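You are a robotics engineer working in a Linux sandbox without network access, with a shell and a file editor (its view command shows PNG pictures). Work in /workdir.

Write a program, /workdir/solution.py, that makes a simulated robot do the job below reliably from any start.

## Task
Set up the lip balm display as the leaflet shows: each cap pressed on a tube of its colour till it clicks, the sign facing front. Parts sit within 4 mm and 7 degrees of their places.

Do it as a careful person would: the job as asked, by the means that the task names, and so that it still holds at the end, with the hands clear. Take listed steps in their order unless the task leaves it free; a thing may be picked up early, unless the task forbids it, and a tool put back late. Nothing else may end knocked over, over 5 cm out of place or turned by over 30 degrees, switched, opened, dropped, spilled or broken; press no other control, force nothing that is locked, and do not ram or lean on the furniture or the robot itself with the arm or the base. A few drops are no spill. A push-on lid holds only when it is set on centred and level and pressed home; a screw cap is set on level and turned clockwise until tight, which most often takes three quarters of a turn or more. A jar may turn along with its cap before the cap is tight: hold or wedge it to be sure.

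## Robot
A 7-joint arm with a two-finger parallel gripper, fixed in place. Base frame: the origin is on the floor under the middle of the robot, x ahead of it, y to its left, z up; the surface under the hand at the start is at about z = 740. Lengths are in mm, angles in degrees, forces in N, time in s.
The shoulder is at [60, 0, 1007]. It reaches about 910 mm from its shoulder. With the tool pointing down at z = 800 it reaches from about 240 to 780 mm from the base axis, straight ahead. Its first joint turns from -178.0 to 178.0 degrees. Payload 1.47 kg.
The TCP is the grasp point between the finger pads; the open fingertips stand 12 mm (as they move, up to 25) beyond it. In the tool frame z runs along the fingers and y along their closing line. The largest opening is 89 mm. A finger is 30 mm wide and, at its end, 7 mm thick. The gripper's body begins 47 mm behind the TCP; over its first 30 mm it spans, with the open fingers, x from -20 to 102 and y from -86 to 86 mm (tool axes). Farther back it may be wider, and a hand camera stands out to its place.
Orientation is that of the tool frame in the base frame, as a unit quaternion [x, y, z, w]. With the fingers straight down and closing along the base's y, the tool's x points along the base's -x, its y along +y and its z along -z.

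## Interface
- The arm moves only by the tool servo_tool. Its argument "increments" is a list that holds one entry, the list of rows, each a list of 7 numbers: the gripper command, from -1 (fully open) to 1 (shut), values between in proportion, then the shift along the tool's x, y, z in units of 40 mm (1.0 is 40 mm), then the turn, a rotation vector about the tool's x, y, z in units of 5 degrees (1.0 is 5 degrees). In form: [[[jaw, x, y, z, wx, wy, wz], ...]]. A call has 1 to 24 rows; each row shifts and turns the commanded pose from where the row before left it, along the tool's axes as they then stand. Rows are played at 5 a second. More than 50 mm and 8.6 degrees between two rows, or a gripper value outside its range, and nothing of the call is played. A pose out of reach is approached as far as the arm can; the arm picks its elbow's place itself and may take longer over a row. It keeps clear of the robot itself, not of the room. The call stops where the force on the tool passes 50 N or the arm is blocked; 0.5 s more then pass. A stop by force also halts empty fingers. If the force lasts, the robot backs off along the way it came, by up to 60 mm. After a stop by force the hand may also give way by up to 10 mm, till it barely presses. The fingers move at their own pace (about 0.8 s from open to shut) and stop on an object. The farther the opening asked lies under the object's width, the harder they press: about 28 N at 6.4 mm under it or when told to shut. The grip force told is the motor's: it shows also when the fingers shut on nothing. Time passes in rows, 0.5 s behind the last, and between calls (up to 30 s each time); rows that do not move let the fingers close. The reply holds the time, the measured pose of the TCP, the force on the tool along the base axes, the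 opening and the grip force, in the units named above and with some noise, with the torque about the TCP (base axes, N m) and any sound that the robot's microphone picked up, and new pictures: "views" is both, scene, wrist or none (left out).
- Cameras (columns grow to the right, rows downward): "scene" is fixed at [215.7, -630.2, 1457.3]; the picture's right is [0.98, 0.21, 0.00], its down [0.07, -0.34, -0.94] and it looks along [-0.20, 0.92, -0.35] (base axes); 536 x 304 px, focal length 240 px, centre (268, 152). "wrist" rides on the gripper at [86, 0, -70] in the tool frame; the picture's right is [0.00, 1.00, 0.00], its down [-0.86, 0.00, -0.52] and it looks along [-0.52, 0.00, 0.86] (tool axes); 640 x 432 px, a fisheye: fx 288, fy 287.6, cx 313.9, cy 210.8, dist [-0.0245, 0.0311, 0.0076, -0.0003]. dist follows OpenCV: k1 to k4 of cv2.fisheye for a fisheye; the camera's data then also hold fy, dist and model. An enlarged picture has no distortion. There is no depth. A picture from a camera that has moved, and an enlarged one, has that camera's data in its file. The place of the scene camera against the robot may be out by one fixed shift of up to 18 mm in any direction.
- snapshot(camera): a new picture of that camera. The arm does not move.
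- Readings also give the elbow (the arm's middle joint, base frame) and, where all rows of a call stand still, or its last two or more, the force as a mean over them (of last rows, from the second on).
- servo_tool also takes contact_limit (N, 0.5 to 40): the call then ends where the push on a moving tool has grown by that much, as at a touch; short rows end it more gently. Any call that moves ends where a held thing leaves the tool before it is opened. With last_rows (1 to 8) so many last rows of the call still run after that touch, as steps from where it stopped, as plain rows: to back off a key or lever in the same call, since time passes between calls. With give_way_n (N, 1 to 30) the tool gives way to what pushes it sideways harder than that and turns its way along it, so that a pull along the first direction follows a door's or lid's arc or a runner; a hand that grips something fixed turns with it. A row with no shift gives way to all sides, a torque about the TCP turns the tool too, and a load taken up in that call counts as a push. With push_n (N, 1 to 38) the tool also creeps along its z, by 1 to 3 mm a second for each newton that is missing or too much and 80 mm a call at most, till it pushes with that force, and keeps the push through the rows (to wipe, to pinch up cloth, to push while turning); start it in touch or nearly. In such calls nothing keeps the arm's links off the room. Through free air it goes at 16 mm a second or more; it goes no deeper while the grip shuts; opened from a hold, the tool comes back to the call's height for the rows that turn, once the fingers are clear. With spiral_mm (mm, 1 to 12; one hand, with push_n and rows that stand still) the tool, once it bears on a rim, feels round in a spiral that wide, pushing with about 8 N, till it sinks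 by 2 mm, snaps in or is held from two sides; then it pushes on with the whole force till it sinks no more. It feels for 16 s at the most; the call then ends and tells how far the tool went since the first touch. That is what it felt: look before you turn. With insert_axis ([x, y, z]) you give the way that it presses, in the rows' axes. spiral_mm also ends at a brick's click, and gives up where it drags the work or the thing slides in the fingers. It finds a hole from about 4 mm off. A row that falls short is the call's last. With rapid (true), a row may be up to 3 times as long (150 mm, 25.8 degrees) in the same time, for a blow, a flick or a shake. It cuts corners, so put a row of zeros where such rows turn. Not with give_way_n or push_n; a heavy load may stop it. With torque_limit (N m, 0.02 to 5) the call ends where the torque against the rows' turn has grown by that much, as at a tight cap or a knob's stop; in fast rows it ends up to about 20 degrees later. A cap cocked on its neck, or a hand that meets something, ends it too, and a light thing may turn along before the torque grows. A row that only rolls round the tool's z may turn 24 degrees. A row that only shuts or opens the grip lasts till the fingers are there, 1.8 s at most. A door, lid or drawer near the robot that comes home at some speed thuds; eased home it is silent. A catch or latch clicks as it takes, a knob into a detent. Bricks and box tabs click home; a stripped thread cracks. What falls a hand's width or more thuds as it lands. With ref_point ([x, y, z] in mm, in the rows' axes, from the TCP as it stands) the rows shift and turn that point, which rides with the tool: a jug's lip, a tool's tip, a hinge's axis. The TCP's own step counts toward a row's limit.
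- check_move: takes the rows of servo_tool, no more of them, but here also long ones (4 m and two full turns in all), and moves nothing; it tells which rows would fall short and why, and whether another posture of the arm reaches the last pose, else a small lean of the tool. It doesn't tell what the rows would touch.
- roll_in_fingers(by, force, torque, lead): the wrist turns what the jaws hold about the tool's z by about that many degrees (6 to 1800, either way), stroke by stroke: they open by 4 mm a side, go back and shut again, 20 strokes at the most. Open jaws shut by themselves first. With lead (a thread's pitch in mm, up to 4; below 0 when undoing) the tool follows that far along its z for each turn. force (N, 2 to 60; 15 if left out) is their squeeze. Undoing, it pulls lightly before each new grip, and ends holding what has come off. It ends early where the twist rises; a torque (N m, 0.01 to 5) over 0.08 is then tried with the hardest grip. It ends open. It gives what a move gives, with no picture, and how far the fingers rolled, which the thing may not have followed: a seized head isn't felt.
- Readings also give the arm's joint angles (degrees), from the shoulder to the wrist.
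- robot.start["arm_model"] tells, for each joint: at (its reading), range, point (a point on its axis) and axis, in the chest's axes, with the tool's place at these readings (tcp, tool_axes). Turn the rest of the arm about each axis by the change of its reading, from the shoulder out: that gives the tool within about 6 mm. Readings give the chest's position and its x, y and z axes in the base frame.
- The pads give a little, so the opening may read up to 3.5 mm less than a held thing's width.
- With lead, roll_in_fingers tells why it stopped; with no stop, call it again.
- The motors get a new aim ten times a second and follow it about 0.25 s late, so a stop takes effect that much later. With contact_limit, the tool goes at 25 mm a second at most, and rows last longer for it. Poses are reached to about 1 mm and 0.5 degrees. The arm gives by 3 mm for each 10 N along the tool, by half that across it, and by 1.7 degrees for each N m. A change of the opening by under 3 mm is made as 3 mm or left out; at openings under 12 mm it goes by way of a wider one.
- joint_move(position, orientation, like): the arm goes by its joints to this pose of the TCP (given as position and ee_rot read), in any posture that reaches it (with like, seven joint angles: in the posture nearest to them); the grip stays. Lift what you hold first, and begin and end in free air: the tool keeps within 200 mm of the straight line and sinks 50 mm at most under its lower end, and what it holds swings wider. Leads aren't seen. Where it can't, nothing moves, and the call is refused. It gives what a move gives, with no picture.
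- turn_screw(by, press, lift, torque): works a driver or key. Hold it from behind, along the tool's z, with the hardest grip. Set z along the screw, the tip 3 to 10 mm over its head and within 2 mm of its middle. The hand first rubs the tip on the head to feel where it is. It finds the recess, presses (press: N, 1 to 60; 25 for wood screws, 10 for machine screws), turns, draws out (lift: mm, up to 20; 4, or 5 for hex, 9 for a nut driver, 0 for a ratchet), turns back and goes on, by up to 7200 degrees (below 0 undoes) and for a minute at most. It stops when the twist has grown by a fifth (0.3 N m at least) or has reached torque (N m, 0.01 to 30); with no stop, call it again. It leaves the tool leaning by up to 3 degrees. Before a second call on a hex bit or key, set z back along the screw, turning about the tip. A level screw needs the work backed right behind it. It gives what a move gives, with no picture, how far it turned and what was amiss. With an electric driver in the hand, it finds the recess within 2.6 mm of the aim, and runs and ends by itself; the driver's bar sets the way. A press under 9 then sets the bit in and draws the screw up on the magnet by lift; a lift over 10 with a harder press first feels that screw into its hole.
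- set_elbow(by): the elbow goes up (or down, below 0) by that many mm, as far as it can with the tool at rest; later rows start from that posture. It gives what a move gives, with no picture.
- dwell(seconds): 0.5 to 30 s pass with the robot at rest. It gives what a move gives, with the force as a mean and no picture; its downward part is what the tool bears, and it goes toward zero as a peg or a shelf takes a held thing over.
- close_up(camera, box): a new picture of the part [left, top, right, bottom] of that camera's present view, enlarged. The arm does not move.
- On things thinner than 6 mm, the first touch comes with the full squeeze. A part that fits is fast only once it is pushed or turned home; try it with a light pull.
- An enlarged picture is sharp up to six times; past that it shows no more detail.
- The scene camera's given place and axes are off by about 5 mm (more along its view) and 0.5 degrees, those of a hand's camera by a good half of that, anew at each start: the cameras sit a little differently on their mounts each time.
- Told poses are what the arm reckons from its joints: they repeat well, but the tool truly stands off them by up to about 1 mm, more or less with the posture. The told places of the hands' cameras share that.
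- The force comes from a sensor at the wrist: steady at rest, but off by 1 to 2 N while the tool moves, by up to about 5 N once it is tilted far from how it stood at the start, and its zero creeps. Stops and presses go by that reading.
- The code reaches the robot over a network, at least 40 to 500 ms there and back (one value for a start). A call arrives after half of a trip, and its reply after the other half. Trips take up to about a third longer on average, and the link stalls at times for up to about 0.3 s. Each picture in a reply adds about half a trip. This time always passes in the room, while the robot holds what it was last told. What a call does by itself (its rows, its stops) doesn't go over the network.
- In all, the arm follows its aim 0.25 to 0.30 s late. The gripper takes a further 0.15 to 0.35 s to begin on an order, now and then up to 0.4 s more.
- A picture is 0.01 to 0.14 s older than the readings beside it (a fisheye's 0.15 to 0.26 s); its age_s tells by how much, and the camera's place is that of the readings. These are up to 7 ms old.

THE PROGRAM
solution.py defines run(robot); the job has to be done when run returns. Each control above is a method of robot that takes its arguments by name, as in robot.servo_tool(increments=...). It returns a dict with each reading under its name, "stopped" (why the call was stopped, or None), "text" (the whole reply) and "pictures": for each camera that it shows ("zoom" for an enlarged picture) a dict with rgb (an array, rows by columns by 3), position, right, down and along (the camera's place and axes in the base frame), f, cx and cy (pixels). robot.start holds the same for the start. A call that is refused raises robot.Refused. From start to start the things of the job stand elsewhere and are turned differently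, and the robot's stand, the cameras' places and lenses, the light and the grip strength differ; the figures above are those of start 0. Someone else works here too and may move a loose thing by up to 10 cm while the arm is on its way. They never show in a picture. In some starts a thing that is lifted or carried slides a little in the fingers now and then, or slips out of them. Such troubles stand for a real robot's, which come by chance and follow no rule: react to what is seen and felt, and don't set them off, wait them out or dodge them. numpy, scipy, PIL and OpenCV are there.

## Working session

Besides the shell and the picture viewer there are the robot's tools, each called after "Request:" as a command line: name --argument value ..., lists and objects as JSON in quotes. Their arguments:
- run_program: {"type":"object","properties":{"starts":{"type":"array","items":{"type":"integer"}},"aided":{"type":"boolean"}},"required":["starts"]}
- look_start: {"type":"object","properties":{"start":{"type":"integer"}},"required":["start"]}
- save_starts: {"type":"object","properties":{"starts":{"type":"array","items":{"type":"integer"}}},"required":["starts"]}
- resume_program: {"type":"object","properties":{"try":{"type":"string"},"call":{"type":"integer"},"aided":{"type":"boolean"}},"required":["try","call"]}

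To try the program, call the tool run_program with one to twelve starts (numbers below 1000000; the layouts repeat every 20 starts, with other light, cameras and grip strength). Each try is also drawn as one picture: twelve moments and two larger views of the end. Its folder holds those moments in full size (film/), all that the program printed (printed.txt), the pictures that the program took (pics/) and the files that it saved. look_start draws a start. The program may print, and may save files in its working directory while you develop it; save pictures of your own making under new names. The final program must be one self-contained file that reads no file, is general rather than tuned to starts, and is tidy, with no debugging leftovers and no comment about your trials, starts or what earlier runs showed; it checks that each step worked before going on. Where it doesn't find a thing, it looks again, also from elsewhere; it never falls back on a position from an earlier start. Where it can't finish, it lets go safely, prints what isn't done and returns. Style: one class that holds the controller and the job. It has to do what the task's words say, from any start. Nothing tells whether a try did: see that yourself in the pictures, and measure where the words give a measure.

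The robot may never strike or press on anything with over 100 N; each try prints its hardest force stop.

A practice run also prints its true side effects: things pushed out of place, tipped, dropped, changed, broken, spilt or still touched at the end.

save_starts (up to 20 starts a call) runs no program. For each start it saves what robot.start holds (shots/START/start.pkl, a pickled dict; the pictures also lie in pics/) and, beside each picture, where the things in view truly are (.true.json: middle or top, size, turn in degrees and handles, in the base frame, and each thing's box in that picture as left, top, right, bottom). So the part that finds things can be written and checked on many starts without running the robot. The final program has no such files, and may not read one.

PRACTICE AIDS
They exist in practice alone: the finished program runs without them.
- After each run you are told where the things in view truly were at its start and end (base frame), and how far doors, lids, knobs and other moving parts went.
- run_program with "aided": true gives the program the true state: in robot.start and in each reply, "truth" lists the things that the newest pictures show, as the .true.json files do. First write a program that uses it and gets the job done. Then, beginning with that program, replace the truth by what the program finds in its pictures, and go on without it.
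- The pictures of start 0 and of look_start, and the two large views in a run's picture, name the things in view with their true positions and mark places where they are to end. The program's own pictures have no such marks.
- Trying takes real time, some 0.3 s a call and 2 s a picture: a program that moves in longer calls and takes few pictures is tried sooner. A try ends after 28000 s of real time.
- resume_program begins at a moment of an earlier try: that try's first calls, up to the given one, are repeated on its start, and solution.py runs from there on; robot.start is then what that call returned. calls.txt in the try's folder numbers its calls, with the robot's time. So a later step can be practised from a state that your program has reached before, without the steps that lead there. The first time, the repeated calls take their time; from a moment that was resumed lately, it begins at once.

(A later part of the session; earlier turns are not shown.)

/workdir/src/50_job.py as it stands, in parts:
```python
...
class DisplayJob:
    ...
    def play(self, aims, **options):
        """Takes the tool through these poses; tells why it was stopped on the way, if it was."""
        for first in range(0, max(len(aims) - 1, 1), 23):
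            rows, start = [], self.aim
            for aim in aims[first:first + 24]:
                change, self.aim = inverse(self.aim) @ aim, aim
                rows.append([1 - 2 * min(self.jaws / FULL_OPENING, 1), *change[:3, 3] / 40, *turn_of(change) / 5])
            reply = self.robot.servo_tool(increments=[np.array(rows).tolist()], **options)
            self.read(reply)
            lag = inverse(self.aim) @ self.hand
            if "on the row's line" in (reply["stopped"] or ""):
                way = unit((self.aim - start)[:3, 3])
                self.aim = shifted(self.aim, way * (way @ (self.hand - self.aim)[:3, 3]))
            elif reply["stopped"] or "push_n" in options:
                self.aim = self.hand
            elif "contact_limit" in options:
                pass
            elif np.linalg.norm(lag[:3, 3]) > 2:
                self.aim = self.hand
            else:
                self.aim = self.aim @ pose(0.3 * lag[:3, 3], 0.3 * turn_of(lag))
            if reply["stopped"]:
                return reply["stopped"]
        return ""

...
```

Request:
run_program --starts '[148,144,143]' --aided true

```text
start 148: the program ran to its end; ended at 836 s after 357 calls; force stops 0; side effects: none; picture: runs/075_start148/film.png
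truly, at the start (base frame, mm): display stand middle [420.0, 242.0, 766.0], turned -108.0 degrees; mint lip balm middle [307.0, 390.0, 776.0], turned -79.0 degrees; rose lip balm middle [247.0, 358.0, 776.0], turned -54.0 degrees; honey lip balm middle [279.0, 452.0, 776.0], turned -29.0 degrees; mint lip balm middle [290.0, 343.0, 776.0], turned -4.0 degrees; rose lip balm middle [323.0, 438.0, 776.0], turned 21.0 degrees; honey lip balm middle [263.0, 405.0, 776.0], turned 46.0 degrees; sign post middle [620.0, 205.0, 806.0], turned -46.0 degrees; sign post middle [661.0, 162.0, 806.0], turned -136.0 degrees; display sign middle [667.0, 209.0, 781.0], turned -46.0 degrees; balm cap middle [477.0, 82.0, 757.0], turned 138.0 degrees; balm cap middle [578.0, 126.0, 757.0], turned 138.0 degrees; balm cap middle [544.0, 89.0, 757.0], turned 138.0 degrees; balm cap middle [544.0, 157.0, 757.0], turned 138.0 degrees; balm cap middle [510.0, 120.0, 757.0], turned 138.0 degrees; balm cap middle [511.0, 52.0, 757.0], turned 138.0 degrees
truly, at the end (base frame, mm): display stand middle [420.0, 242.0, 766.0], turned -108.0 degrees; mint lip balm middle [391.0, 298.0, 781.0], turned -154.0 degrees; rose lip balm middle [422.0, 241.0, 803.0], turned -51.0 degrees; honey lip balm middle [364.0, 212.0, 781.0], turned -112.0 degrees; mint lip balm middle [436.0, 284.0, 803.0], turned 55.0 degrees; honey lip balm middle [408.0, 198.0, 803.0], turned 114.0 degrees; sign post middle [488.0, 292.0, 825.0], turned -108.0 degrees; sign post middle [447.0, 162.0, 824.0], turned 72.0 degrees; display sign middle [468.0, 226.0, 875.0], turned -108.0 degrees; balm cap middle [436.0, 284.0, 830.0], turned -170.0 degrees; balm cap middle [377.0, 255.0, 808.0], turned 171.0 degrees;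 balm cap middle [364.0, 212.0, 808.0], turned 112.0 degrees; balm cap middle [391.0, 298.0, 808.0], turned 174.0 degrees; balm cap middle [422.0, 241.0, 830.0], turned -176.0 degrees; balm cap middle [408.0, 198.0, 831.0], turned -171.0 degrees; cap board middle [527.0, 104.0, 746.0], turned -42.0 degrees
The display is set up.

start 144: the program ran to its end; ended at 644 s after 349 calls; force stops 0; side effects: none; picture: runs/075_start144/film.png
truly, at the start (base frame, mm): display stand middle [459.0, 263.0, 766.0], turned 52.0 degrees; mint lip balm middle [354.0, 425.0, 776.0], turned -99.0 degrees; rose lip balm middle [286.0, 415.0, 776.0], turned -74.0 degrees; honey lip balm middle [349.0, 493.0, 776.0], turned -49.0 degrees; mint lip balm middle [322.0, 386.0, 776.0], turned -24.0 degrees; rose lip balm middle [385.0, 464.0, 776.0], turned 1.0 degrees; honey lip balm middle [318.0, 454.0, 776.0], turned 26.0 degrees; sign post middle [669.0, 212.0, 806.0], turned -56.0 degrees; sign post middle [702.0, 163.0, 806.0], turned -146.0 degrees; display sign middle [716.0, 208.0, 781.0], turned -56.0 degrees; balm cap middle [492.0, 58.0, 757.0], turned 148.0 degrees; balm cap middle [584.0, 119.0, 757.0], turned 148.0 degrees; balm cap middle [557.0, 76.0, 757.0], turned 148.0 degrees; balm cap middle [536.0, 158.0, 757.0], turned 115.0 degrees; balm cap middle [509.0, 123.0, 757.0], turned 138.0 degrees; balm cap middle [531.0, 34.0, 757.0], turned 148.0 degrees
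truly, at the end (base frame, mm): display stand middle [459.0, 263.0, 766.0], turned 52.0 degrees; mint lip balm middle [466.0, 200.0, 781.0], turned 176.0 degrees; rose lip balm middle [457.0, 265.0, 803.0], turned -96.0 degrees; honey lip balm middle [522.0, 271.0, 781.0], turned -140.0 degrees; mint lip balm middle [430.0, 229.0, 803.0], turned 45.0 degrees; honey lip balm middle [485.0, 300.0, 803.0], turned -31.0 degrees; sign post middle [377.0, 240.0, 825.0], turned 52.0 degrees; sign post middle [461.0, 348.0, 825.0], turned -127.0 degrees; display sign middle [419.0, 294.0, 875.0], turned 52.0 degrees; balm cap middle [430.0, 229.0, 830.0], turned 178.0 degrees; balm cap middle [494.0, 236.0, 808.0], turned 84.0 degrees; balm cap middle [522.0, 271.0, 808.0], turned 101.0 degrees; balm cap middle [466.0, 200.0, 808.0], turned -124.0 degrees; balm cap middle [457.0, 265.0, 830.0], turned -149.0 degrees; balm cap middle [485.0, 300.0, 830.0], turned 179.0 degrees; pouring block middle [336.0, 440.0, 750.0], turned -39.0 degrees
The display is set up.

start 143: the program ran to its end; ended at 738 s after 375 calls; force stops 0; side effects: none; picture: runs/075_start143/film.png
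truly, at the start (base frame, mm): display stand middle [481.0, 425.0, 766.0], turned -28.0 degrees; mint lip balm middle [279.0, 496.0, 776.0], turned -83.0 degrees; rose lip balm middle [217.0, 468.0, 776.0], turned -58.0 degrees; honey lip balm middle [257.0, 560.0, 776.0], turned -33.0 degrees; mint lip balm middle [260.0, 450.0, 776.0], turned -8.0 degrees; rose lip balm middle [299.0, 541.0, 776.0], turned 17.0 degrees; honey lip balm middle [237.0, 514.0, 776.0], turned 42.0 degrees; sign post middle [664.0, 341.0, 806.0], turned -59.0 degrees; sign post middle [695.0, 290.0, 806.0], turned -149.0 degrees; display sign middle [711.0, 334.0, 781.0], turned -59.0 degrees; balm cap middle [462.0, 203.0, 757.0], turned 133.0 degrees; balm cap middle [566.0, 238.0, 757.0], turned 133.0 degrees; balm cap middle [530.0, 203.0, 757.0], turned 133.0 degrees; balm cap middle [513.0, 271.0, 757.0], turned 45.0 degrees; balm cap middle [498.0, 237.0, 757.0], turned 133.0 degrees; balm cap middle [493.0, 169.0, 757.0], turned 133.0 degrees
truly, at the end (base frame, mm): display stand middle [481.0, 425.0, 766.0], turned -28.0 degrees; mint lip balm middle [420.0, 407.0, 781.0], turned -85.0 degrees; rose lip balm middle [482.0, 427.0, 803.0], turned -134.0 degrees; mint lip balm middle [442.0, 448.0, 803.0], turned -78.0 degrees; rose lip balm middle [460.0, 386.0, 781.0], turned 78.0 degrees; honey lip balm middle [522.0, 405.0, 803.0], turned 29.0 degrees; sign post middle [444.0, 501.0, 824.0], turned -28.0 degrees; sign post middle [564.0, 437.0, 824.0], turned 151.0 degrees; display sign middle [505.0, 469.0, 875.0], turned -28.0 degrees; balm cap middle [442.0, 448.0, 830.0], turned 171.0 degrees; balm cap middle [460.0, 386.0, 808.0], turned 172.0 degrees; balm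 cap middle [499.0, 364.0, 808.0], turned 171.0 degrees; balm cap middle [420.0, 407.0, 808.0], turned 145.0 degrees; balm cap middle [482.0, 427.0, 830.0], turned 59.0 degrees; balm cap middle [522.0, 405.0, 830.0], turned 113.0 degrees; leaflet middle [670.0, 649.0, 873.0], turned -54.0 degrees
mint cap of the front row: the cap is not in its place
The display is set up.
```

```bash
cd /workdir && grep -n -B22 -A22 '!!' runs/075_start143/log.txt | cut -c1-220
```

```text
171-[ 423.1]     hold v63 tube honey [501.1 362.  790.5] yaw -14.0 lean 0.6 q 1.00 err [ 1.3 -1.2 -0.2] tilt 1 yaw -41.0
172-[ 423.1]        hold [ 0.07 -0.   59.7 ] -> [ 0.14  1.02 59.67] turn [0.65 0.24 0.  ]
173-[ 423.1]     loc v63 stand  [483.2 425.1 740. ] yaw -29.1 lean 0.0 q 0.95 err [ 2.2  0.1 -0. ] tilt 0 yaw -28.0
174-[ 423.1]     > find_hole   call 219
175-[ 430.5]       call 221 {'contact_limit': 5.0} p [499.8, 365.1, 809.6] F [-0.8, -0.6, 3.5] w 15.1 q [  4 103  -4  47 -18] |  | 
176-[ 430.5]     > release call 221
177-[ 434.5]   > inspect honey tube of the front row call 223
178-[ 434.5]     loc v64 tube honey [501.5 364.2 750. ] yaw -29.1 lean 0.1 q 0.83 err [ 1.5 -0.8  0.3] tilt 0 yaw -41.0
179-[ 434.5] > do_step mint cap of the front row  call 224
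180-[ 434.5]   > pick cap  call 224
181-[ 443.4]     loc v65 cap mint [514.6 270.2 748. ] yaw -6.3 lean 0.0 q 0.94 err [ 1.6 -0.8 -0. ] tilt 0 yaw 45.0
182-[ 448.4]     loc v66 cap mint [514.2 270.3 748. ] yaw -6.3 lean 0.0 q 0.98 err [ 1.2 -0.7 -0. ] tilt 0 yaw 45.0
183-[ 452.0]     call 231 {'contact_limit': 5.0} p [508.1, 278.9, 783.0] F [-0.3, 0.7, 0.5] w 25.2 q [-14 115 -27  41 112] |  | 
184-[ 455.1]   > set_in mint cap of the front row call 233
185-[ 460.1]     hold v67 cap mint [422.4 406.5 832.4] yaw 90.6 lean 0.3 q 1.00 err [ 1.5 -0.5 -0.6] tilt 0 yaw 142.0
186-[ 460.1]        hold [-4.49 -0.   36.31] -> [-4.94  1.51 36.11] turn [-0.02 -0.02 -0.01]
187-[ 460.1]     loc v67 tube mint [422.8 407.2 750. ] yaw -29.1 lean 0.0 q 0.87 err [1.8 0.3 0.2] tilt 0 yaw -85.0
188-[ 460.1]     > find_hole   call 236
189-[ 466.9]       call 238 {'contact_limit': 5.0} p [415.2, 401.5, 835.3] F [-1.1, -0.7, 1.4] w 17.3 q [  7 134 -15   8  15] | row 20: touch | 
190-[ 466.9]     > release call 238
191-[ 470.5]   > inspect mint cap of the front row call 240
192-[ 470.5]     loc v68 cap mint [421.9 406.4 799. ] yaw -29.1 lean 0.1 q 0.98 err [ 0.9 -0.6 -1. ] tilt 0 yaw 145.0
193:[ 470.5]   !! the cap is not in its place
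194-[ 470.5] > get_clear call 241
195-[ 474.3]   > unwind call 243
196-[ 478.2] > do_step mint cap of the front row  call 245
197-[ 478.2]   > find_stand call 245
198-[ 480.2]     loc v69 stand  [484.1 425.5 738.5] yaw -28.9 lean 0.0 q 0.86 err [ 3.1  0.5 -1.5] tilt 0 yaw -28.0
199-[ 487.5]   > inspect mint cap of the front row call 248
200-[ 487.5]     loc v70 cap mint [421.2 407.2 799. ] yaw -28.9 lean 0.2 q 0.98 err [ 0.2  0.3 -1. ] tilt 0 yaw 145.0
201-[ 487.5]   > inspect mint cap of the front row call 249
202-[ 487.5]     loc v71 cap mint [421.4 407.4 799. ] yaw -28.9 lean 0.2 q 1.00 err [ 0.4  0.4 -1. ] tilt 0 yaw 145.0
203-[ 487.5]   > press_home mint cap of the front row  call 250
204-[ 498.1]     call 254 {'contact_limit': 18} p [423.1, 409.7, 841.9] F [-1.1, -0.9, 3.1] w 0.0 q [ 30 108 -17  50 149] | row 19: touch | snap
205-[ 501.4] > do_step rose cap of the front row  call 256
206-[ 501.4]   > pick cap  call 256
207-[ 504.8]     > unwind call 257
208-[ 514.0]     loc v72 cap rose [567.9 236.6 748. ] yaw -2.9 lean 0.0 q 1.00 err [ 0.9 -0.4 -0. ] tilt 0 yaw 133.0
209-[ 518.5]     loc v73 cap rose [567.9 236.5 748. ] yaw -2.7 lean 0.0 q 1.00 err [ 0.9 -0.5 -0. ] tilt 0 yaw 133.0
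210-[ 522.2]     call 265 {'contact_limit': 5.0} p [568.2, 236.4, 778.2] F [-0.4, 0.0, 0.2] w 24.8 q [ -8 107   7  42  -7] |  | 
211-[ 525.3]   > set_in rose cap of the front row call 267
212-[ 530.7]     hold v74 cap rose [462.9 385.  832.9] yaw 31.0 lean 0.1 q 1.00 err [ 0.9  0.  -0.1] tilt 0 yaw 168.0
213-[ 530.7]        hold [-0.37 -0.   30.5 ] -> [-0.78  1.43 30.49] turn [-0.02  0.    0.  ]
214-[ 530.7]     loc v74 tube rose [462.3 386.1 750. ] yaw -28.9 lean 0.1 q 0.67 err [2.3 0.2 0.2] tilt 0 yaw 79.0
215-[ 530.7]     > find_hole   call 270
```

```bash
cd /workdir && cat > solution.py <<'F'
def run(robot):
    s = robot.start
    print({k: s[k] for k in ("position", "ee_rot", "gripper_width", "wrist_force")})
    for t in s.get("truth", []):
        if "rose lip" in t["name"] or "sign" in t["name"] or "stand" in t["name"]: print({k: t[k] for k in ("name", "centre", "tilt", "yaw")})
F
awk '{print $1,$2,$4}' runs/074_start144/calls.txt | sed -n 315,390p | tr '\n' ';' | sed 's/servo_tool/s/g'; ls runs/074_start144/pics | grep png | tail -32 | tr '\n' ' '
```

```text
315 576.0 s;316 577.9 s;317 579.0 s;318 584.4 s;319 586.0 s;320 586.1 close_up;321 587.5 s;322 593.0 s;323 594.9 s;324 596.5 s;325 598.5 s;326 598.6 close_up;327 600.0 s;328 600.9 s;329 602.9 s;330 604.4 joint_move;331 606.5 s;332 606.5 snapshot;333 611.5 s;334 611.6 close_up;335 615.3 s;336 615.4 snapshot;337 618.6 close_up;338 625.9 s;339 626.0 close_up;340 629.0 s;341 630.6 s;342 630.7 close_up;343 632.1 s;344 634.3 s;345 636.1 s;346 638.0 s;347 639.1 s;348 640.9 s;349 643.5 s;350 645.5 s;351 647.8 joint_move;352 650.0 s;353 650.1 snapshot;354 655.4 s;355 655.5 close_up;356 657.2 s;357 659.5 joint_move;358 661.3 s;359 661.4 snapshot;360 664.6 close_up;361 670.6 s;362 672.0 s;363 672.1 close_up;364 675.7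 s;365 677.3 s;366 677.4 close_up;367 678.7 s;368 680.9 s;369 682.8 s;370 684.6 s;371 685.7 s;372 691.1 s;373 691.2 close_up;374 693.0 s;375 698.4 s;376 701.0 s;377 702.8 s;378 704.4 s;379 706.3 s;380 708.1 joint_move;381 711.2 s;382 711.3 close_up;383 712.7 s;272_zoom.png 277_zoom.png 287_zoom.png 290_zoom.png 297_zoom.png 303_zoom.png 312_zoom.png 314_zoom.png 322_zoom.png 327_zoom.png 337_zoom.png 339_zoom.png 347_zoom.png 353_zoom.png 355_zoom.png 357_zoom.png 365_zoom.png 372_zoom.png 378_wrist.png 380_zoom.png 382_wrist.png 383_zoom.png 386_zoom.png 389_zoom.png 400_wrist.png 402_zoom.png 407_wrist.png 408_zoom.png 411_zoom.png 414_zoom.png 421_zoom.png 431_zoom.png 
```

Request:
resume_program --try "074_start148" --call 201 --aided true

```text
start 148: the program ran to its end; ended at 466 s after 0 calls; force stops 0; side effects: balm tube is still touched; picture: runs/076_start148/film.png
truly, at the start (base frame, mm): display stand middle [420.0, 242.0, 766.0], turned -108.0 degrees; mint lip balm middle [307.0, 390.0, 776.0], turned -79.0 degrees; rose lip balm middle [247.0, 358.0, 776.0], turned -54.0 degrees; honey lip balm middle [279.0, 452.0, 776.0], turned -29.0 degrees; mint lip balm middle [290.0, 343.0, 776.0], turned -4.0 degrees; rose lip balm middle [323.0, 438.0, 776.0], turned 21.0 degrees; honey lip balm middle [263.0, 405.0, 776.0], turned 46.0 degrees; sign post middle [620.0, 205.0, 806.0], turned -46.0 degrees; sign post middle [661.0, 162.0, 806.0], turned -136.0 degrees; display sign middle [667.0, 209.0, 781.0], turned -46.0 degrees; balm cap middle [477.0, 82.0, 757.0], turned 138.0 degrees; balm cap middle [578.0, 126.0, 757.0], turned 138.0 degrees; balm cap middle [544.0, 89.0, 757.0], turned 138.0 degrees; balm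 cap middle [544.0, 157.0, 757.0], turned 138.0 degrees; balm cap middle [510.0, 120.0, 757.0], turned 138.0 degrees; balm cap middle [511.0, 52.0, 757.0], turned 138.0 degrees
truly, at the end (base frame, mm): display stand middle [420.0, 242.0, 766.0], turned -108.0 degrees; mint lip balm middle [391.0, 299.0, 781.0], turned -162.0 degrees; rose lip balm middle [422.0, 241.0, 803.0], turned -57.0 degrees; honey lip balm middle [279.0, 452.0, 776.0], turned -29.0 degrees; mint lip balm middle [436.0, 284.0, 803.0], turned 53.0 degrees; rose lip balm middle [376.0, 256.0, 821.0], turned -12.0 degrees; honey lip balm middle [408.0, 198.0, 803.0], turned 119.0 degrees; sign post middle [620.0, 205.0, 806.0], turned -46.0 degrees; sign post middle [661.0, 162.0, 806.0], turned -136.0 degrees; display sign middle [667.0, 209.0, 781.0], turned -46.0 degrees; balm cap middle [436.0, 284.0, 830.0], turned 173.0 degrees; balm cap middle [544.0, 157.0, 757.0], turned 138.0 degrees; balm cap middle [422.0, 241.0, 830.0], turned -176.0 degrees; balm cap middle [408.0, 198.0, 830.0], turned -168.0 degrees; pouring block middle [285.0, 398.0, 750.0], turned -19.0 degrees; cap board middle [527.0, 104.0, 746.0], turned -42.0 degrees
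{'position': [376.1, 255.4, 849.8], 'ee_rot': [0.988, -0.153, -0.002, -0.001], 'gripper_width': 15.3, 'wrist_force': [0.3, 0.0, -0.1]}
{'name': 'display stand', 'centre': [420.0, 242.0, 766.0], 'tilt': 0, 'yaw': -108.0}
{'name': 'rose lip balm', 'centre': [422.0, 241.0, 803.0], 'tilt': 0, 'yaw': -57.0}
{'name': 'rose lip balm', 'centre': [376.0, 256.0, 821.0], 'tilt': 0, 'yaw': -12.0}
{'name': 'sign post', 'centre': [620.0, 205.0, 806.0], 'tilt': 0, 'yaw': -46.0}
{'name': 'sign post', 'centre': [661.0, 162.0, 806.0], 'tilt': 0, 'yaw': -136.0}
{'name': 'display sign', 'centre': [667.0, 209.0, 781.0], 'tilt': 4, 'yaw': -46.0}
```

Request:
resume_program --try "074_start148" --call 262 --aided true

```text
start 148: the program ran to its end; ended at 569 s after 0 calls; force stops 0; side effects: balm tube is still touched; picture: runs/077_start148/film.png
truly, at the start (base frame, mm): display stand middle [420.0, 242.0, 766.0], turned -108.0 degrees; mint lip balm middle [307.0, 390.0, 776.0], turned -79.0 degrees; rose lip balm middle [247.0, 358.0, 776.0], turned -54.0 degrees; honey lip balm middle [279.0, 452.0, 776.0], turned -29.0 degrees; mint lip balm middle [290.0, 343.0, 776.0], turned -4.0 degrees; rose lip balm middle [323.0, 438.0, 776.0], turned 21.0 degrees; honey lip balm middle [263.0, 405.0, 776.0], turned 46.0 degrees; sign post middle [620.0, 205.0, 806.0], turned -46.0 degrees; sign post middle [661.0, 162.0, 806.0], turned -136.0 degrees; display sign middle [667.0, 209.0, 781.0], turned -46.0 degrees; balm cap middle [477.0, 82.0, 757.0], turned 138.0 degrees; balm cap middle [578.0, 126.0, 757.0], turned 138.0 degrees; balm cap middle [544.0, 89.0, 757.0], turned 138.0 degrees; balm cap middle [544.0, 157.0, 757.0], turned 138.0 degrees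; balm cap middle [510.0, 120.0, 757.0], turned 138.0 degrees; balm cap middle [511.0, 52.0, 757.0], turned 138.0 degrees
truly, at the end (base frame, mm): display stand middle [419.0, 241.0, 766.0], turned -107.0 degrees; mint lip balm middle [390.0, 298.0, 781.0], turned -162.0 degrees; rose lip balm middle [421.0, 240.0, 803.0], turned -56.0 degrees; honey lip balm middle [279.0, 452.0, 776.0], turned -29.0 degrees; mint lip balm middle [434.0, 283.0, 803.0], turned 54.0 degrees; rose lip balm middle [379.0, 254.0, 807.0], turned -10.0 degrees; honey lip balm middle [408.0, 197.0, 803.0], turned 120.0 degrees; sign post middle [620.0, 205.0, 806.0], turned -46.0 degrees; sign post middle [661.0, 162.0, 806.0], turned -136.0 degrees; display sign middle [667.0, 209.0, 781.0], turned -46.0 degrees; balm cap middle [434.0, 283.0, 830.0], turned 174.0 degrees; balm cap middle [544.0, 157.0, 757.0], turned 138.0 degrees; balm cap middle [421.0, 240.0, 830.0], turned -175.0 degrees; balm cap middle [408.0, 197.0, 830.0], turned -167.0 degrees; pouring block middle [285.0, 398.0, 750.0], turned -19.0 degrees; cap board middle [527.0, 104.0, 746.0], turned -42.0 degrees
{'position': [379.3, 253.7, 835.4], 'ee_rot': [0.988, -0.151, -0.002, 0.0], 'gripper_width': 15.3, 'wrist_force': [0.5, 0.2, 0.0]}
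{'name': 'display stand', 'centre': [419.0, 241.0, 766.0], 'tilt': 0, 'yaw': -107.0}
{'name': 'rose lip balm', 'centre': [421.0, 240.0, 803.0], 'tilt': 0, 'yaw': -56.0}
{'name': 'rose lip balm', 'centre': [379.0, 254.0, 807.0], 'tilt': 2, 'yaw': -10.0}
{'name': 'sign post', 'centre': [620.0, 205.0, 806.0], 'tilt': 0, 'yaw': -46.0}
{'name': 'sign post', 'centre': [661.0, 162.0, 806.0], 'tilt': 0, 'yaw': -136.0}
{'name': 'display sign', 'centre': [667.0, 209.0, 781.0], 'tilt': 4, 'yaw': -46.0}
```

Request:
resume_program --try "074_start148" --call 330 --aided true

```text
start 148: the program ran to its end; ended at 691 s after 0 calls; force stops 0; side effects: balm tube is still touched; picture: runs/078_start148/film.png
truly, at the start (base frame, mm): display stand middle [420.0, 242.0, 766.0], turned -108.0 degrees; mint lip balm middle [307.0, 390.0, 776.0], turned -79.0 degrees; rose lip balm middle [247.0, 358.0, 776.0], turned -54.0 degrees; honey lip balm middle [279.0, 452.0, 776.0], turned -29.0 degrees; mint lip balm middle [290.0, 343.0, 776.0], turned -4.0 degrees; rose lip balm middle [323.0, 438.0, 776.0], turned 21.0 degrees; honey lip balm middle [263.0, 405.0, 776.0], turned 46.0 degrees; sign post middle [620.0, 205.0, 806.0], turned -46.0 degrees; sign post middle [661.0, 162.0, 806.0], turned -136.0 degrees; display sign middle [667.0, 209.0, 781.0], turned -46.0 degrees; balm cap middle [477.0, 82.0, 757.0], turned 138.0 degrees; balm cap middle [578.0, 126.0, 757.0], turned 138.0 degrees; balm cap middle [544.0, 89.0, 757.0], turned 138.0 degrees; balm cap middle [544.0, 157.0, 757.0], turned 138.0 degrees; balm cap middle [510.0, 120.0, 757.0], turned 138.0 degrees; balm cap middle [511.0, 52.0, 757.0], turned 138.0 degrees
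truly, at the end (base frame, mm): display stand middle [415.0, 242.0, 766.0], turned -107.0 degrees; mint lip balm middle [386.0, 298.0, 781.0], turned -162.0 degrees; rose lip balm middle [417.0, 241.0, 803.0], turned -56.0 degrees; honey lip balm middle [279.0, 452.0, 776.0], turned -29.0 degrees; mint lip balm middle [431.0, 284.0, 803.0], turned 54.0 degrees; rose lip balm middle [373.0, 257.0, 832.0], turned -9.0 degrees; honey lip balm middle [405.0, 198.0, 803.0], turned 121.0 degrees; sign post middle [620.0, 205.0, 806.0], turned -46.0 degrees; sign post middle [661.0, 162.0, 806.0], turned -136.0 degrees; display sign middle [667.0, 209.0, 781.0], turned -46.0 degrees; balm cap middle [431.0, 284.0, 830.0], turned 173.0 degrees; balm cap middle [544.0, 89.0, 757.0], turned 138.0 degrees; balm cap middle [544.0, 157.0, 757.0], turned 138.0 degrees; balm cap middle [417.0, 241.0, 830.0], turned -175.0 degrees; balm cap middle [405.0, 198.0, 830.0], turned -166.0 degrees; pouring block middle [285.0, 398.0, 750.0], turned -19.0 degrees
{'position': [373.1, 256.6, 860.4], 'ee_rot': [0.989, -0.148, -0.001, -0.003], 'gripper_width': 15.3, 'wrist_force': [0.5, -0.3, 0.0]}
{'name': 'display stand', 'centre': [415.0, 242.0, 766.0], 'tilt': 0, 'yaw': -107.0}
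{'name': 'rose lip balm', 'centre': [417.0, 241.0, 803.0], 'tilt': 0, 'yaw': -56.0}
{'name': 'rose lip balm', 'centre': [373.0, 257.0, 832.0], 'tilt': 0, 'yaw': -9.0}
{'name': 'sign post', 'centre': [620.0, 205.0, 806.0], 'tilt': 0, 'yaw': -46.0}
{'name': 'sign post', 'centre': [661.0, 162.0, 806.0], 'tilt': 0, 'yaw': -136.0}
{'name': 'display sign', 'centre': [667.0, 209.0, 781.0], 'tilt': 4, 'yaw': -46.0}
```

```bash
cd /workdir && ./build.sh final >/dev/null && cat src/30_vision.py
```

```text
# ---------------------------------------------------------------- pictures

def table_colour(rgb):
    """The colour of the bare table, which serves as white."""
    pixels = rgb[::3, ::3].reshape(-1, 3) + 1.0
    tint = np.log(pixels[:, ::2] / pixels[:, 1:2])
    white, limit = np.array([0.05, -0.08]), 0.2
    for _ in range(4):
        grey = (np.linalg.norm(tint - white, axis=1) < limit) & (pixels[:, 1] > np.median(pixels[:, 1]))
        if grey.sum() < 50:
            return np.full(3, pixels[:, 1].mean())
        white, limit = np.median(tint[grey], 0), 0.08
    return np.median(pixels[grey], 0)


def make_view(picture, mount, white, hand, opening, boxes):
    """A picture with its camera's pose put right by mount, and the boxes of what may block its view."""
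    left, _, right = np.linalg.svd(np.array([picture["right"], picture["down"], picture["along"]]).T)
    told = pose(picture["position"])
    told[:3, :3] = left @ right
    return SimpleNamespace(
        told=told, camera=told @ mount, hand=hand, cache={}, boxes=boxes,
        fingers=[(hand, low, high) for low, high in finger_boxes(opening)],
        focal=np.array([picture["f"], picture.get("fy", picture["f"])]),
        centre=np.array([picture["cx"], picture["cy"]]), fisheye=picture.get("dist"),
        rgb=picture["rgb"], image=(picture["rgb"] / white).astype(np.float32))


def project(view, points, camera=None):
    camera = view.camera if camera is None else camera
    local = (np.asarray(points, float) - camera[:3, 3]) @ camera[:3, :3]
    if view.fisheye is None:
        return local[..., :2] / np.maximum(local[..., 2:], 1.0) * view.focal + view.centre
    angle = np.arctan2(np.linalg.norm(local[..., :2], axis=-1, keepdims=True), local[..., 2:])
    bent = angle * (1 + sum(k * np.minimum(angle, 1.4) ** (2 * i + 2) for i, k in enumerate(view.fisheye)))
    return unit(local[..., :2]) * bent * view.focal + view.centre


def pixels_per_mm(view, point):
    return view.focal[0] / np.linalg.norm(np.asarray(point) - view.camera[:3, 3])


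def sample(image, pixels, outside=0.0):
    """The image at an array of pixels (..., 2)."""
    flat = pixels.reshape(-1, 2).astype(np.float32)
    rows = np.resize(flat, (len(flat) // 1024 + 1, 1024, 2))
    values = cv2.remap(image, rows, None, cv2.INTER_LINEAR, borderValue=(outside,) * 4)
    return values.reshape(-1, *image.shape[2:])[:len(flat)].reshape(*pixels.shape[:-1], *image.shape[2:])


def inside(view, points):
    pixels = project(view, points)
    return ((pixels > 4) & (pixels < np.array(view.image.shape[1::-1]) - 5)).all(1)


def hidden(view, points, middle):
    """Which points lie outside the picture, or behind the hand or a thing other than that at middle."""
    boxes = view.fingers + [box for box in view.boxes if distance(middle, box) > 4]
    return ~inside(view, points) | behind(points, boxes, view.camera[:3, 3])


def colour_map(view, colour):
    """1 where the picture has that colour."""
    if "hsv" not in view.cache:
        view.cache["hsv"] = cv2.split(cv2.cvtColor(cv2.GaussianBlur(view.image, (0, 0), 0.8), cv2.COLOR_RGB2HSV))
    if colour not in view.cache:
        hue, strength, value = view.cache["hsv"]

        def tint(low, high, least, most=1.0):
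            return (hue > low) & (hue < high) & (strength > least) & (strength <= most) & (value > 0.1)
        masks = {"mint": lambda: tint(112, 172, 0.13), "rose": lambda: tint(305, 356, 0.12),
                 "honey": lambda: tint(37, 62, 0.53) | tint(42, 62, 0.3),
                 "wood": lambda: tint(29, 50, 0.24, 0.6), "brown": lambda: tint(12, 31, 0.33),
                 "blue": lambda: tint(190, 240, 0.2), "green": lambda: tint(80, 172, 0.12),
                 "table": lambda: (strength < 0.14) & (value > 0.3), "lit": lambda: (strength < 0.14) & (value > 0.68)}
        view.cache[colour] = masks[colour]().astype(np.float32)
    return view.cache[colour]


def edge_map(view, blur):
    """How strongly an edge runs through each pixel, as (cos, sin) of twice its normal's angle."""
    blur = max(0.7, round(blur * 2) / 2)
    if blur not in view.cache:
        smooth = cv2.GaussianBlur(view.image, (0, 0), 0.6 * blur)
        scale = 0.3 * blur / (smooth.mean(2, keepdims=True) + 0.2)
        gx, gy = cv2.Sobel(smooth, -1, 1, 0) * scale, cv2.Sobel(smooth, -1, 0, 1) * scale
        tensor = cv2.GaussianBlur(np.dstack([(gx * gx - gy * gy).sum(2), (2 * gx * gy).sum(2),
                                             (gx * gx + gy * gy).sum(2)]), (0, 0), 0.6 * blur)
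        size = np.sqrt(tensor[..., 2:])
        view.cache[blur] = np.ascontiguousarray(tensor[..., :2] / (size + 1e-4) / (size + 0.15))
    return view.cache[blur]


def seen_edges(view, part, place):
    """The part's outline at that place: its points in its own frame and in the base frame, and
    their normals in the picture."""
    local, tangents = outline(part.kind, apply(inverse(place), view.camera[:3, 3]))
    keep = apply(place, local)[:, 2] > foot_of(part, place)[2] + part.sunk - 0.01
    local, tangents = local[keep], tangents[keep]
    points = apply(place, local)
    run = unit(project(view, apply(place, local + 0.2 * tangents)) - project(view, points))
    return local, points, run[:, ::-1] * (1, -1)


def colour_share(view, part, place, shifts):
    """How much of the part's skin shows its colour, for each shift of the place; green beside the sign counts against it."""
    colour, points = skin(part.kind, part.colour, apply(inverse(place), view.camera[:3, 3]))
    points = apply(place, points)
    visible = ~hidden(view, points, middle_of(part, place))
    if abs(shifts).max() < 12 and visible.sum() > 2:
        points = points[visible]
    shares = sample(colour_map(view, colour), project(view, points + shifts[:, None])).mean(1)
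    if part.kind == "sign":
        shares -= 2 * sample(colour_map(view, "green"), project(view, apply(place, SIGN_SURROUND) + shifts[:, None])).mean(1)
    return shares


def scan(view, part, places, shifts, step, count):
    """The count best (score, pose) among all shifts of the places, well apart from one another."""
    found = []
    for place in places:
        middle = shifts.mean(0)
        place, moves = shifted(place, middle), shifts - middle
        colours = colour_share(view, part, place, moves)
        likely = np.argsort(-colours)[:2500]
        likely = likely[colours[likely] > 0.3]
        if not len(likely):
            continue
        _, points, normals = seen_edges(view, part, place)
        thin = slice(None, None, max(1, len(points) // 100))
        if count == 1:
            thin = ~hidden(view, points, middle_of(part, place))
        doubled = np.stack([normals[:, 0] ** 2 - normals[:, 1] ** 2, 2 * normals.prod(1)], 1)[thin]
        edges = edge_map(view, 0.6 * step * pixels_per_mm(view, points.mean(0)))
        fits = (sample(edges, project(view, points[thin] + moves[likely, None])) * doubled).sum(2).mean(1)
        scores = fits + 0.3 * colours[likely]
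        for _ in range(count):
            best = scores.argmax()
            if scores[best] > 0:
                found.append((scores[best], shifted(place, moves[likely[best]])))
            scores[np.linalg.norm(moves[likely] - moves[likely[best]], axis=1) < 3 * step] = 0
    return sorted(found, key=lambda item: -item[0])[:count]


def match_edges(view, part, place, reach):
    """For the outline's visible points: the nearest clear edge within reach (mm) in the picture."""
    local, points, normals = seen_edges(view, part, place)
    visible = ~hidden(view, points, middle_of(part, place))
    local, points, normals = local[visible], points[visible], normals[visible]
    scale = pixels_per_mm(view, apply(place, local.mean(0)) if len(local) else place[:3, 3])
    reach = max(reach * scale, 1.5)
    steps = span(reach + 2, 0.5)
    pixels = project(view, points)
    across = normals[:, None, None] * steps[:, None, None]
    beside = (normals[:, ::-1] * (1, -1))[:, None, None] * span(1.5, 0.75)[:, None]
    profile = sample(view.image, pixels[:, None, None] + across + beside, np.nan).mean(2)
    rise = np.linalg.norm(profile[:, 4:] - profile[:, :-4], axis=2)
    rise = np.nan_to_num(rise / (profile.mean(2).mean(1, keepdims=True) + 0.2))
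    before, here, after = rise[:, :-2], rise[:, 1:-1], rise[:, 2:]
    offsets = steps[3:-3] + 0.25 * (before - after) / np.minimum(before - 2 * here + after, -1e-9)
    peaks = (here >= before) & (here > after) & (here > 0.045)
    merit = np.where(peaks, np.minimum(here, 0.5) ** 0.7 * np.exp(-np.where(peaks, offsets / reach, 0) ** 2), 0)
    best = (np.arange(len(local)), merit.argmax(1))
    found = peaks[best]
    offset = np.where(found, offsets[best], np.inf)
    met = local[abs(offset) < max(0.9, 0.3 * scale)]
    return SimpleNamespace(local=local[found], normals=normals[found], weight=np.minimum(here[best][found] / 0.2, 1),
                           pixels=pixels[found] + normals[found] * offset[found, None], scale=scale,
                           met=met, share=len(met) / max(len(local), 28))


def edge_errors(view, matches, place, camera=None):
    """How far (mm) the outline lies from the edges that were matched."""
    apart = project(view, apply(place, matches.local), camera) - matches.pixels
    return (apart * matches.normals).sum(1) / matches.scale


def refine(view, part, place, play, frame=None, reaches=(2.0, 1.2, 0.7, 0.5)):
    """Fits the pose to the picture's edges. play tells how far it may shift along and turn about
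    the axes of frame (by default, level axes at its own origin). Returns pose and quality."""
    frame = pose(place[:3, 3]) if frame is None else frame
    within, play, change = inverse(frame) @ place, np.asarray(play, float), np.zeros(6)

    def placed(by):
        return frame @ pose(*np.split(by * play, 2)) @ within
    for reach in reaches:
        matches = match_edges(view, part, placed(change), reach)
        if len(matches.local) < 8:
            return place, 0.0
        for _ in range(3):
            errors = edge_errors(view, matches, placed(change))
            slopes = np.stack([(edge_errors(view, matches, placed(change + 1e-3 * axis)) - errors) / 1e-3
                               for axis in np.eye(6)], 1)
            weights = matches.weight / (1 + (errors / max(0.3 * reach, 0.4 / matches.scale)) ** 2) / 0.3 ** 2
            change -= np.linalg.solve(slopes.T * weights @ slopes + np.eye(6), slopes.T * weights @ errors + change)
    place = placed(change)
    matches = match_edges(view, part, place, reaches[-1])
    colour = colour_share(view, part, place, np.zeros((1, 3)))[0]
    return place, matches.share * min(1.0, 0.4 + colour)


def locate(view, part, places, shifts, step, play, frame=None, count=3):
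    """The best (pose, quality) of the part among all shifts of the places."""
    fits = [refine(view, part, place, play, frame, (1.2 * step, 0.7 * step, 0.7, 0.5))
            for _, place in scan(view, part, places, shifts, step, count)]
    return max(fits, key=lambda fit: fit[1], default=(places[0], 0.0))


def settle(view, post):
    """The best (pose, quality) of a leaning post near its present pose: at another slope, or rolled."""
    low = min(axis_of(post), key=lambda point: point[2])
    places = [swung(post.pose, low, slope * along(heading(post.pose[:3, 2]) + 90)) @ upright((0, 0, 0), roll)
              for slope, roll in grid((-6, 0, 6), range(0, 88, 22))]
    return max((locate(view, post, [place], grid(span(6, 1.5), span(6, 1.5), [0]), 1.5, (3, 3, 0.7, 8, 8, 8), pose(low), 1)
                for place in places), key=lambda fit: fit[1])


def straight_edges(view):
    """The longest straight edges of an enlarged picture, as the normals of their planes through the eye."""
    found = [cv2.createLineSegmentDetector().detect(channel)[0] for channel in cv2.split(view.rgb)]
    ends = np.vstack([np.zeros((0, 1, 4))] + [some for some in found if some is not None]).reshape(-1, 2, 2)
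    ends = ends[np.argsort(-np.linalg.norm(ends[:, 0] - ends[:, 1], axis=1))]
    rays = unit(np.dstack([(ends - view.centre) / view.focal, np.ones(ends.shape[:2])])) @ view.camera[:3, :3].T
    normals = np.zeros((0, 3))
    for pair in rays:
        if len(normals) < 50 and (abs(normals @ pair.T).max(1) > 2 / view.focal[0]).all():
            normals = np.vstack([normals, unit(np.cross(*pair))])
    return normals


def sheets(view):
    """The poses, low over the table, in which four straight edges of the picture would frame the sign."""
    (wide, deep, top), edges, eye = SIZE["sign"], straight_edges(view), view.camera[:3, 3]
    pairs = edges[np.argwhere(np.triu((abs(edges @ edges.T) > 0.72) & (abs(edges @ edges.T) < 0.998)))]
    runs = unit(np.cross(pairs[:, 0], pairs[:, 1]))
    long, short = np.nonzero(abs(runs @ runs.T) < 0.1)
    normals = unit(np.cross(runs[long], runs[short]))
    rays = np.cross(pairs[long, :, None], pairs[short, None]).reshape(-1, 4, 3)
    corners = rays / (rays @ normals[:, :, None] + 1e-12)
    length, height = [np.linalg.norm(corners[:, other] - corners[:, 0], axis=1) for other in (1, 2)]
    corners *= (np.sign(corners[:, 0] @ view.camera[:3, 2]) * (wide + top) / (length + height + 1e-12))[:, None, None]
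    levels = eye[2] + corners[..., 2] - TABLE
    in_front = (corners @ view.camera[:3, 2]).min(1) > 40
    for index in np.flatnonzero(in_front & (abs(length * top - height * wide) < 0.08 * height * wide)
                                & (levels.min(1) > -12) & (levels.min(1) < 115)):
        middle, run = corners[index].mean(0), runs[long[index]]
        away = normals[index] * np.sign(normals[index] @ middle)
        place = pose(eye + middle + deep / 2 * away)
        place[:3, :3] = np.transpose([run, away, np.cross(run, away)])
        if sample(colour_map(view, "green"), project(view, apply(place, grid(span(55, 11), [0], span(28, 7))))).mean() < 0.2:
            place = place @ upright((0, 0, 0), 180)
        yield place @ pose((0, 0, -top / 2))


def framed(view, sign, place):
    """Whether each of the sign's four sides shows in the picture at that place."""
    (wide, deep, top), (x, y, z) = SIZE["sign"], match_edges(view, sign, place, 0.5).met.T
    return all((side & (abs(y) == deep / 2)).sum() > 5 for side in (x == -wide / 2, x == wide / 2, z == 0, z == top))


def fallen_sign(view):
    """The sign where it fits the picture best, whatever its pose."""
    sign = new_part("sign")
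    likely = sorted((place for place in sheets(view) if colour_share(view, sign, place, np.zeros((1, 3)))[0] > 0.5),
                    key=lambda place: -match_edges(view, sign, place, 1.5).weight.sum())[:8]
    for place in likely:
        place, quality = refine(view, sign, place, (6, 6, 6, 4, 4, 4), pose(middle_of(sign, place)), (3, 2, 1, 0.7, 0.5))
        if quality > max(sign.quality, 0.8) and foot_of(sign, place)[2] > TABLE - 7 and framed(view, sign, place):
            sign.pose, sign.quality = grounded(sign, place), quality
    return sign


def refit_sign(view, sign, radius):
    """The sign within radius of its known pose, or wherever it shows whole; in the rack, it may have tipped in the slot."""
    view.boxes = [box for box in view.boxes if distance(middle_of(sign), box) > 4]
    found, hinge = new_part("sign", sunk=sign.sunk) if sign.sunk else fallen_sign(view), np.cross(UP, sign.pose[:3, 1])
    if found.pose is None:
        places = [swung(sign.pose, foot_of(sign), lean * hinge) for lean in span(radius / 3 * bool(sign.sunk), 2)]
        play = (3, 3, 0.01, 1.5, 1.5, 3) if sign.sunk else (2, 2, 0.7, 0.7, 0.7, 1)
        found.pose, found.quality = locate(view, found, places, grid(span(radius, 1.5), span(radius, 1.5), [0]), 1.5, play,
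                                           pose(foot_of(sign) if sign.sunk else middle_of(sign)))
    elif found.pose[:3, 2] @ sign.pose[:3, 2] < 0:
        found.pose = end_for_end(found)
    return found


def calibrate(views, stand):
    """The camera's true pose in its told frame, and the stand's pose, from views on all sides."""
    matches = []
    for view in views:
        place, quality = locate(view, stand, [stand.pose @ upright((0, 0, 0), a) for a in span(3, 1.5)],
                                grid(span(22, 2), span(22, 2), span(12, 6)), 2, (5, 5, 5, 0.5, 0.5, 3), count=2)
        if quality > 0.5:
            matches.append((view, match_edges(view, stand, place, 0.5), place))
    if len(matches) < 3 or max(gap(m[2], matches[0][2]) for m in matches) > 32:
        return None

    def unpack(x):
        return pose(x[:3], x[3:6]), stand.pose @ upright((x[6], x[7], 0), x[8])

    def errors(x):
        mount, place = unpack(x)
        return np.concatenate([edge_errors(view, found, place, view.told @ mount) for view, found, _ in matches]
                              + [x[:6] * (0.2, 0.2, 0.2, 2, 2, 2)])
    result = least_squares(errors, np.zeros(9), loss="soft_l1", f_scale=0.5)
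    return unpack(result.x) if np.median(abs(result.fun)) < 0.5 else None


def on_level(view, pixel, level):
    """The point at that height which shows at a pixel of the fisheye's picture."""
    offset = (np.asarray(pixel) - view.centre) / view.focal
    angle = bent = np.linalg.norm(offset)
    for _ in range(5):
        angle = bent / (1 + sum(k * angle ** (2 * i + 2) for i, k in enumerate(view.fisheye)))
    ray = view.camera[:3, :3] @ np.append(unit(offset) * np.sin(angle), np.cos(angle))
    return view.camera[:3, 3] + ray * (level - view.camera[2, 3]) / min(ray[2], -0.05)


def blobs(view, colour, least, most):
    """The patches of that colour within the arm's reach and of a size (mm) between least and most,
    as points a little over the table."""
    _, _, stats, middles = cv2.connectedComponentsWithStats(colour_map(view, colour).astype(np.uint8))
    spots = [(on_level(view, middle, TABLE + 30), np.sqrt(stat[4])) for stat, middle in zip(stats[1:], middles[1:])
             if stat[4] > 8]
    return [spot for spot, size in spots
            if least < size / pixels_per_mm(view, spot) < most and 150 < np.linalg.norm((spot - SHOULDER)[:2]) < 840]


def ground_share(view, colour, point, *radii):
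    """How much of the level rings round the point shows that colour."""
    points = np.vstack([ring(point, radius, 24)[0] for radius in radii])
    return sample(colour_map(view, colour), project(view, points)).mean()


def covers_neck(view, cap):
    """Whether the cap's colour shows where a bare tube has its white neck."""
    facing = heading(apply(inverse(cap.pose), view.camera[:3, 3]))
    band = [0.42 * SIZE["cap"][0] * along(facing + turn) + z * UP for turn, z in grid((-50, -15, 15, 50), (8, 10, 12))]
    return sample(colour_map(view, cap.colour), project(view, apply(cap.pose, band))).mean() > 0.72


def hollowness(view, part, place):
    """How sharply a cap's mouth or a post's slot stands out from its border where that pose would have it;
    an end that is out of sight gets the benefit of the doubt."""
    if part.kind == "cap":
        probes = [(place, -UP, [ring((0, 0, z), radius, 24)[0] for radius in (5.3, 7.3)]) for z in span(1.5 * lying(part), 1.5)]
    else:
        top = SIZE["post"][2]
        probes = [(place @ upright((0, 0, 0), roll), face, [line + (0, y, 0) for y in (0, -4.2, 4.2)])
                  for roll in range(0, 360, 90)
                  for face, line in ((UP, grid(range(2, 7), [0], [top])), (along(0), grid([7], [0], top - np.arange(4, 41, 6))))]
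    contrasts = []
    for frame, face, lines in probes:
        points = apply(frame, lines)
        facing = unit(view.camera[:3, 3] - points[0].mean(0)) @ frame[:3, :3] @ face
        inner, *border = sample(view.image, project(view, points))
        steps = np.linalg.norm(inner - np.clip(inner, np.min(border, 0), np.max(border, 0)), axis=1)
        if facing > 0.15 and hidden(view, points[0], middle_of(part)).mean() < 0.5:
            contrasts.append(np.percentile(steps / np.linalg.norm(border[0] + 0.02, axis=1), 30))
        elif face[2]:
            contrasts.append(FAINTEST_HOLLOW[part.kind])
    return max(contrasts)


def logo_contrast(view, sign, place):
    """How much greener the sign is round the leaf of its logo than on it, where that pose would have it."""
    leaf, ground = [apply(place @ pose(LOGO, (90, 0, 0)), ring((0, 0, 0), radius, 24)[0]) for radius in (2.5, 15)]
    return np.subtract(*sample(colour_map(view, "green"), project(view, np.array([ground, leaf]))).mean(1))


def right_way_round(view, part):
    """Above 0 where the picture shows the part's ends as its pose has them, below 0 where swapped."""
    mark = logo_contrast if part.kind == "sign" else hollowness
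    return mark(view, part, part.pose) - mark(view, part, end_for_end(part))
```

```bash
cd /workdir && cat runs/074_start148/pics/240_zoom.json; grep -n -A14 "do_step rose tube of the front" runs/075_start148/log.txt | cut -c1-200; grep " mount " runs/075_start148/log.txt; cat dev/t6.py | head -30
```

```text
{"position": [459.0, 230.0, 919.8], "right": [-0.3012, -0.9536, -0.0019], "down": [-0.8135, 0.256, 0.5222], "along": [-0.4975, 0.1588, -0.8528], "f": 835.7, "cx": 314.2, "cy": 199.2, "age_s": 0.185}186:[ 440.1] > do_step rose tube of the front row  call 191
187-[ 440.1]   > pick tube  call 191
188-[ 445.8]     loc v69 tube rose [322.4 438.1 745. ] yaw 1.5 lean 0.0 q 0.96 err [-0.6  0.1  0.3] tilt 0 yaw 21.0
189-[ 449.7]     loc v70 tube rose [322.9 438.  745. ] yaw 1.5 lean 0.0 q 0.98 err [-0.1 -0.   0.3] tilt 0 yaw 21.0
190-[ 455.2]     call 198 {'contact_limit': 5.0} p [323.6, 438.2, 804.3] F [0.3, 0.3, 0.3] w 25.2 q [ 23 118 -14  42  52] |  | 
191-[ 459.7]   > set_in rose tube of the front row call 200
192-[ 468.5]     hold v71 tube rose [377.7 257.1 789.3] yaw 147.4 lean 0.4 q 0.89 err [-0.3  0.9 -0.4] tilt 1 yaw -178.0
193-[ 468.5]        hold [-0.8  -0.   59.69] -> [-1.63  0.63 59.67] turn [-0.13 -0.02  0.  ]
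194-[ 468.5]     loc v71 stand  [420.  242.4 740. ] yaw -107.4 lean 0.0 q 0.98 err [0.  0.4 0. ] tilt 0 yaw -108.0
195-[ 468.5]     > find_hole   call 204
196-[ 477.0]       call 206 {'contact_limit': 5.0} p [374.9, 256.1, 810.1] F [0.4, 0.0, 0.4] w 15.3 q [  29  142   -3   34 -121] | row 23: touch | 
197-[ 477.0]     > release call 206
198-[ 481.6]   > inspect rose tube of the front row call 208
199-[ 481.6]     loc v72 tube rose [376.5 255.8 750. ] yaw -107.4 lean 0.3 q 0.90 err [ 0.5 -0.   0.3] tilt 0 yaw -178.0
200-[ 481.6] > do_step honey tube of the front row  call 209
[  55.5] mount [-1.84  2.31  0.06] [ 0.02  0.11 -0.2 ] [420.  242.4 740. ] yaw -107.5 lean 0.0
exec(open('/workdir/dev/lib.py').read())
R='runs/064_start132'; F=raw(R,'fits')
held=[P for tag,m,k,c,su,P,q in F if m==85 and tag=='hold'][0]
rack=[P for tag,m,k,c,su,P,q in F if m==85 and k=='empty rack'][0]
seat=min(slot_places(rack,range(0,360,90)),key=lambda o:np.linalg.norm(turn_of(inverse(held)@o)))
ims=[]
for n in (88,89,117,118):
    v=lv(R,n); s=new_part('sign',None,seat,13); s.at_home=True
    T=[t for t in v.truth if 'display sign' in t['name']][0]
    t=time.time(); f=refit_sign(v,s,24)
    print(n,'eye',apply(inverse(seat),v.camera[:3,3]),'q',round(f.quality,2),'err',middle_of(f)-T['centre'],'rwr',right_way_round(v,f),round(time.time()-t,1))
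    ims.append(draw(v,[(f,f.pose)]))
sheet(ims,4,480)
ims=[]
for n in (88,89,117,118):
    v=lv(R,n); s=new_part('sign',None,seat,13); v.boxes=[b for b in v.boxes if distance(middle_of(s),b)>4]
    hinge=np.cross(UP,seat[:3,1]); best=[]
    for lean in span(8,1):
        P=swung(seat,foot_of(s),lean*hinge)
        sc=scan(v,s,[P],grid(span(3,1.5),span(3,1.5),[0]),1.5,1)
        if sc:
            P2,q=refine(v,s,sc[0][1],(3,3,.01,1.5,1.5,3),pose(foot_of(s)),(1.8,1,.7,.5)); best.append((round(q,2),round(sc[0][0],2),lean,P2))
    print(n,[b[:3] for b in best]); ims.append(draw(v,[(s,max(best,key=lambda b:b[0])[3])]))
    print([ (round(a,2),(middle_of(s,P)-middle_of(s)).round(1)) for a,P in scan(v,s,[swung(seat,foot_of(s),l*hinge) for l in span(8,2)],grid(span(24,1.5),span(24,1.5),[0]),1.5,3)])
sheet(ims,4,480)
```

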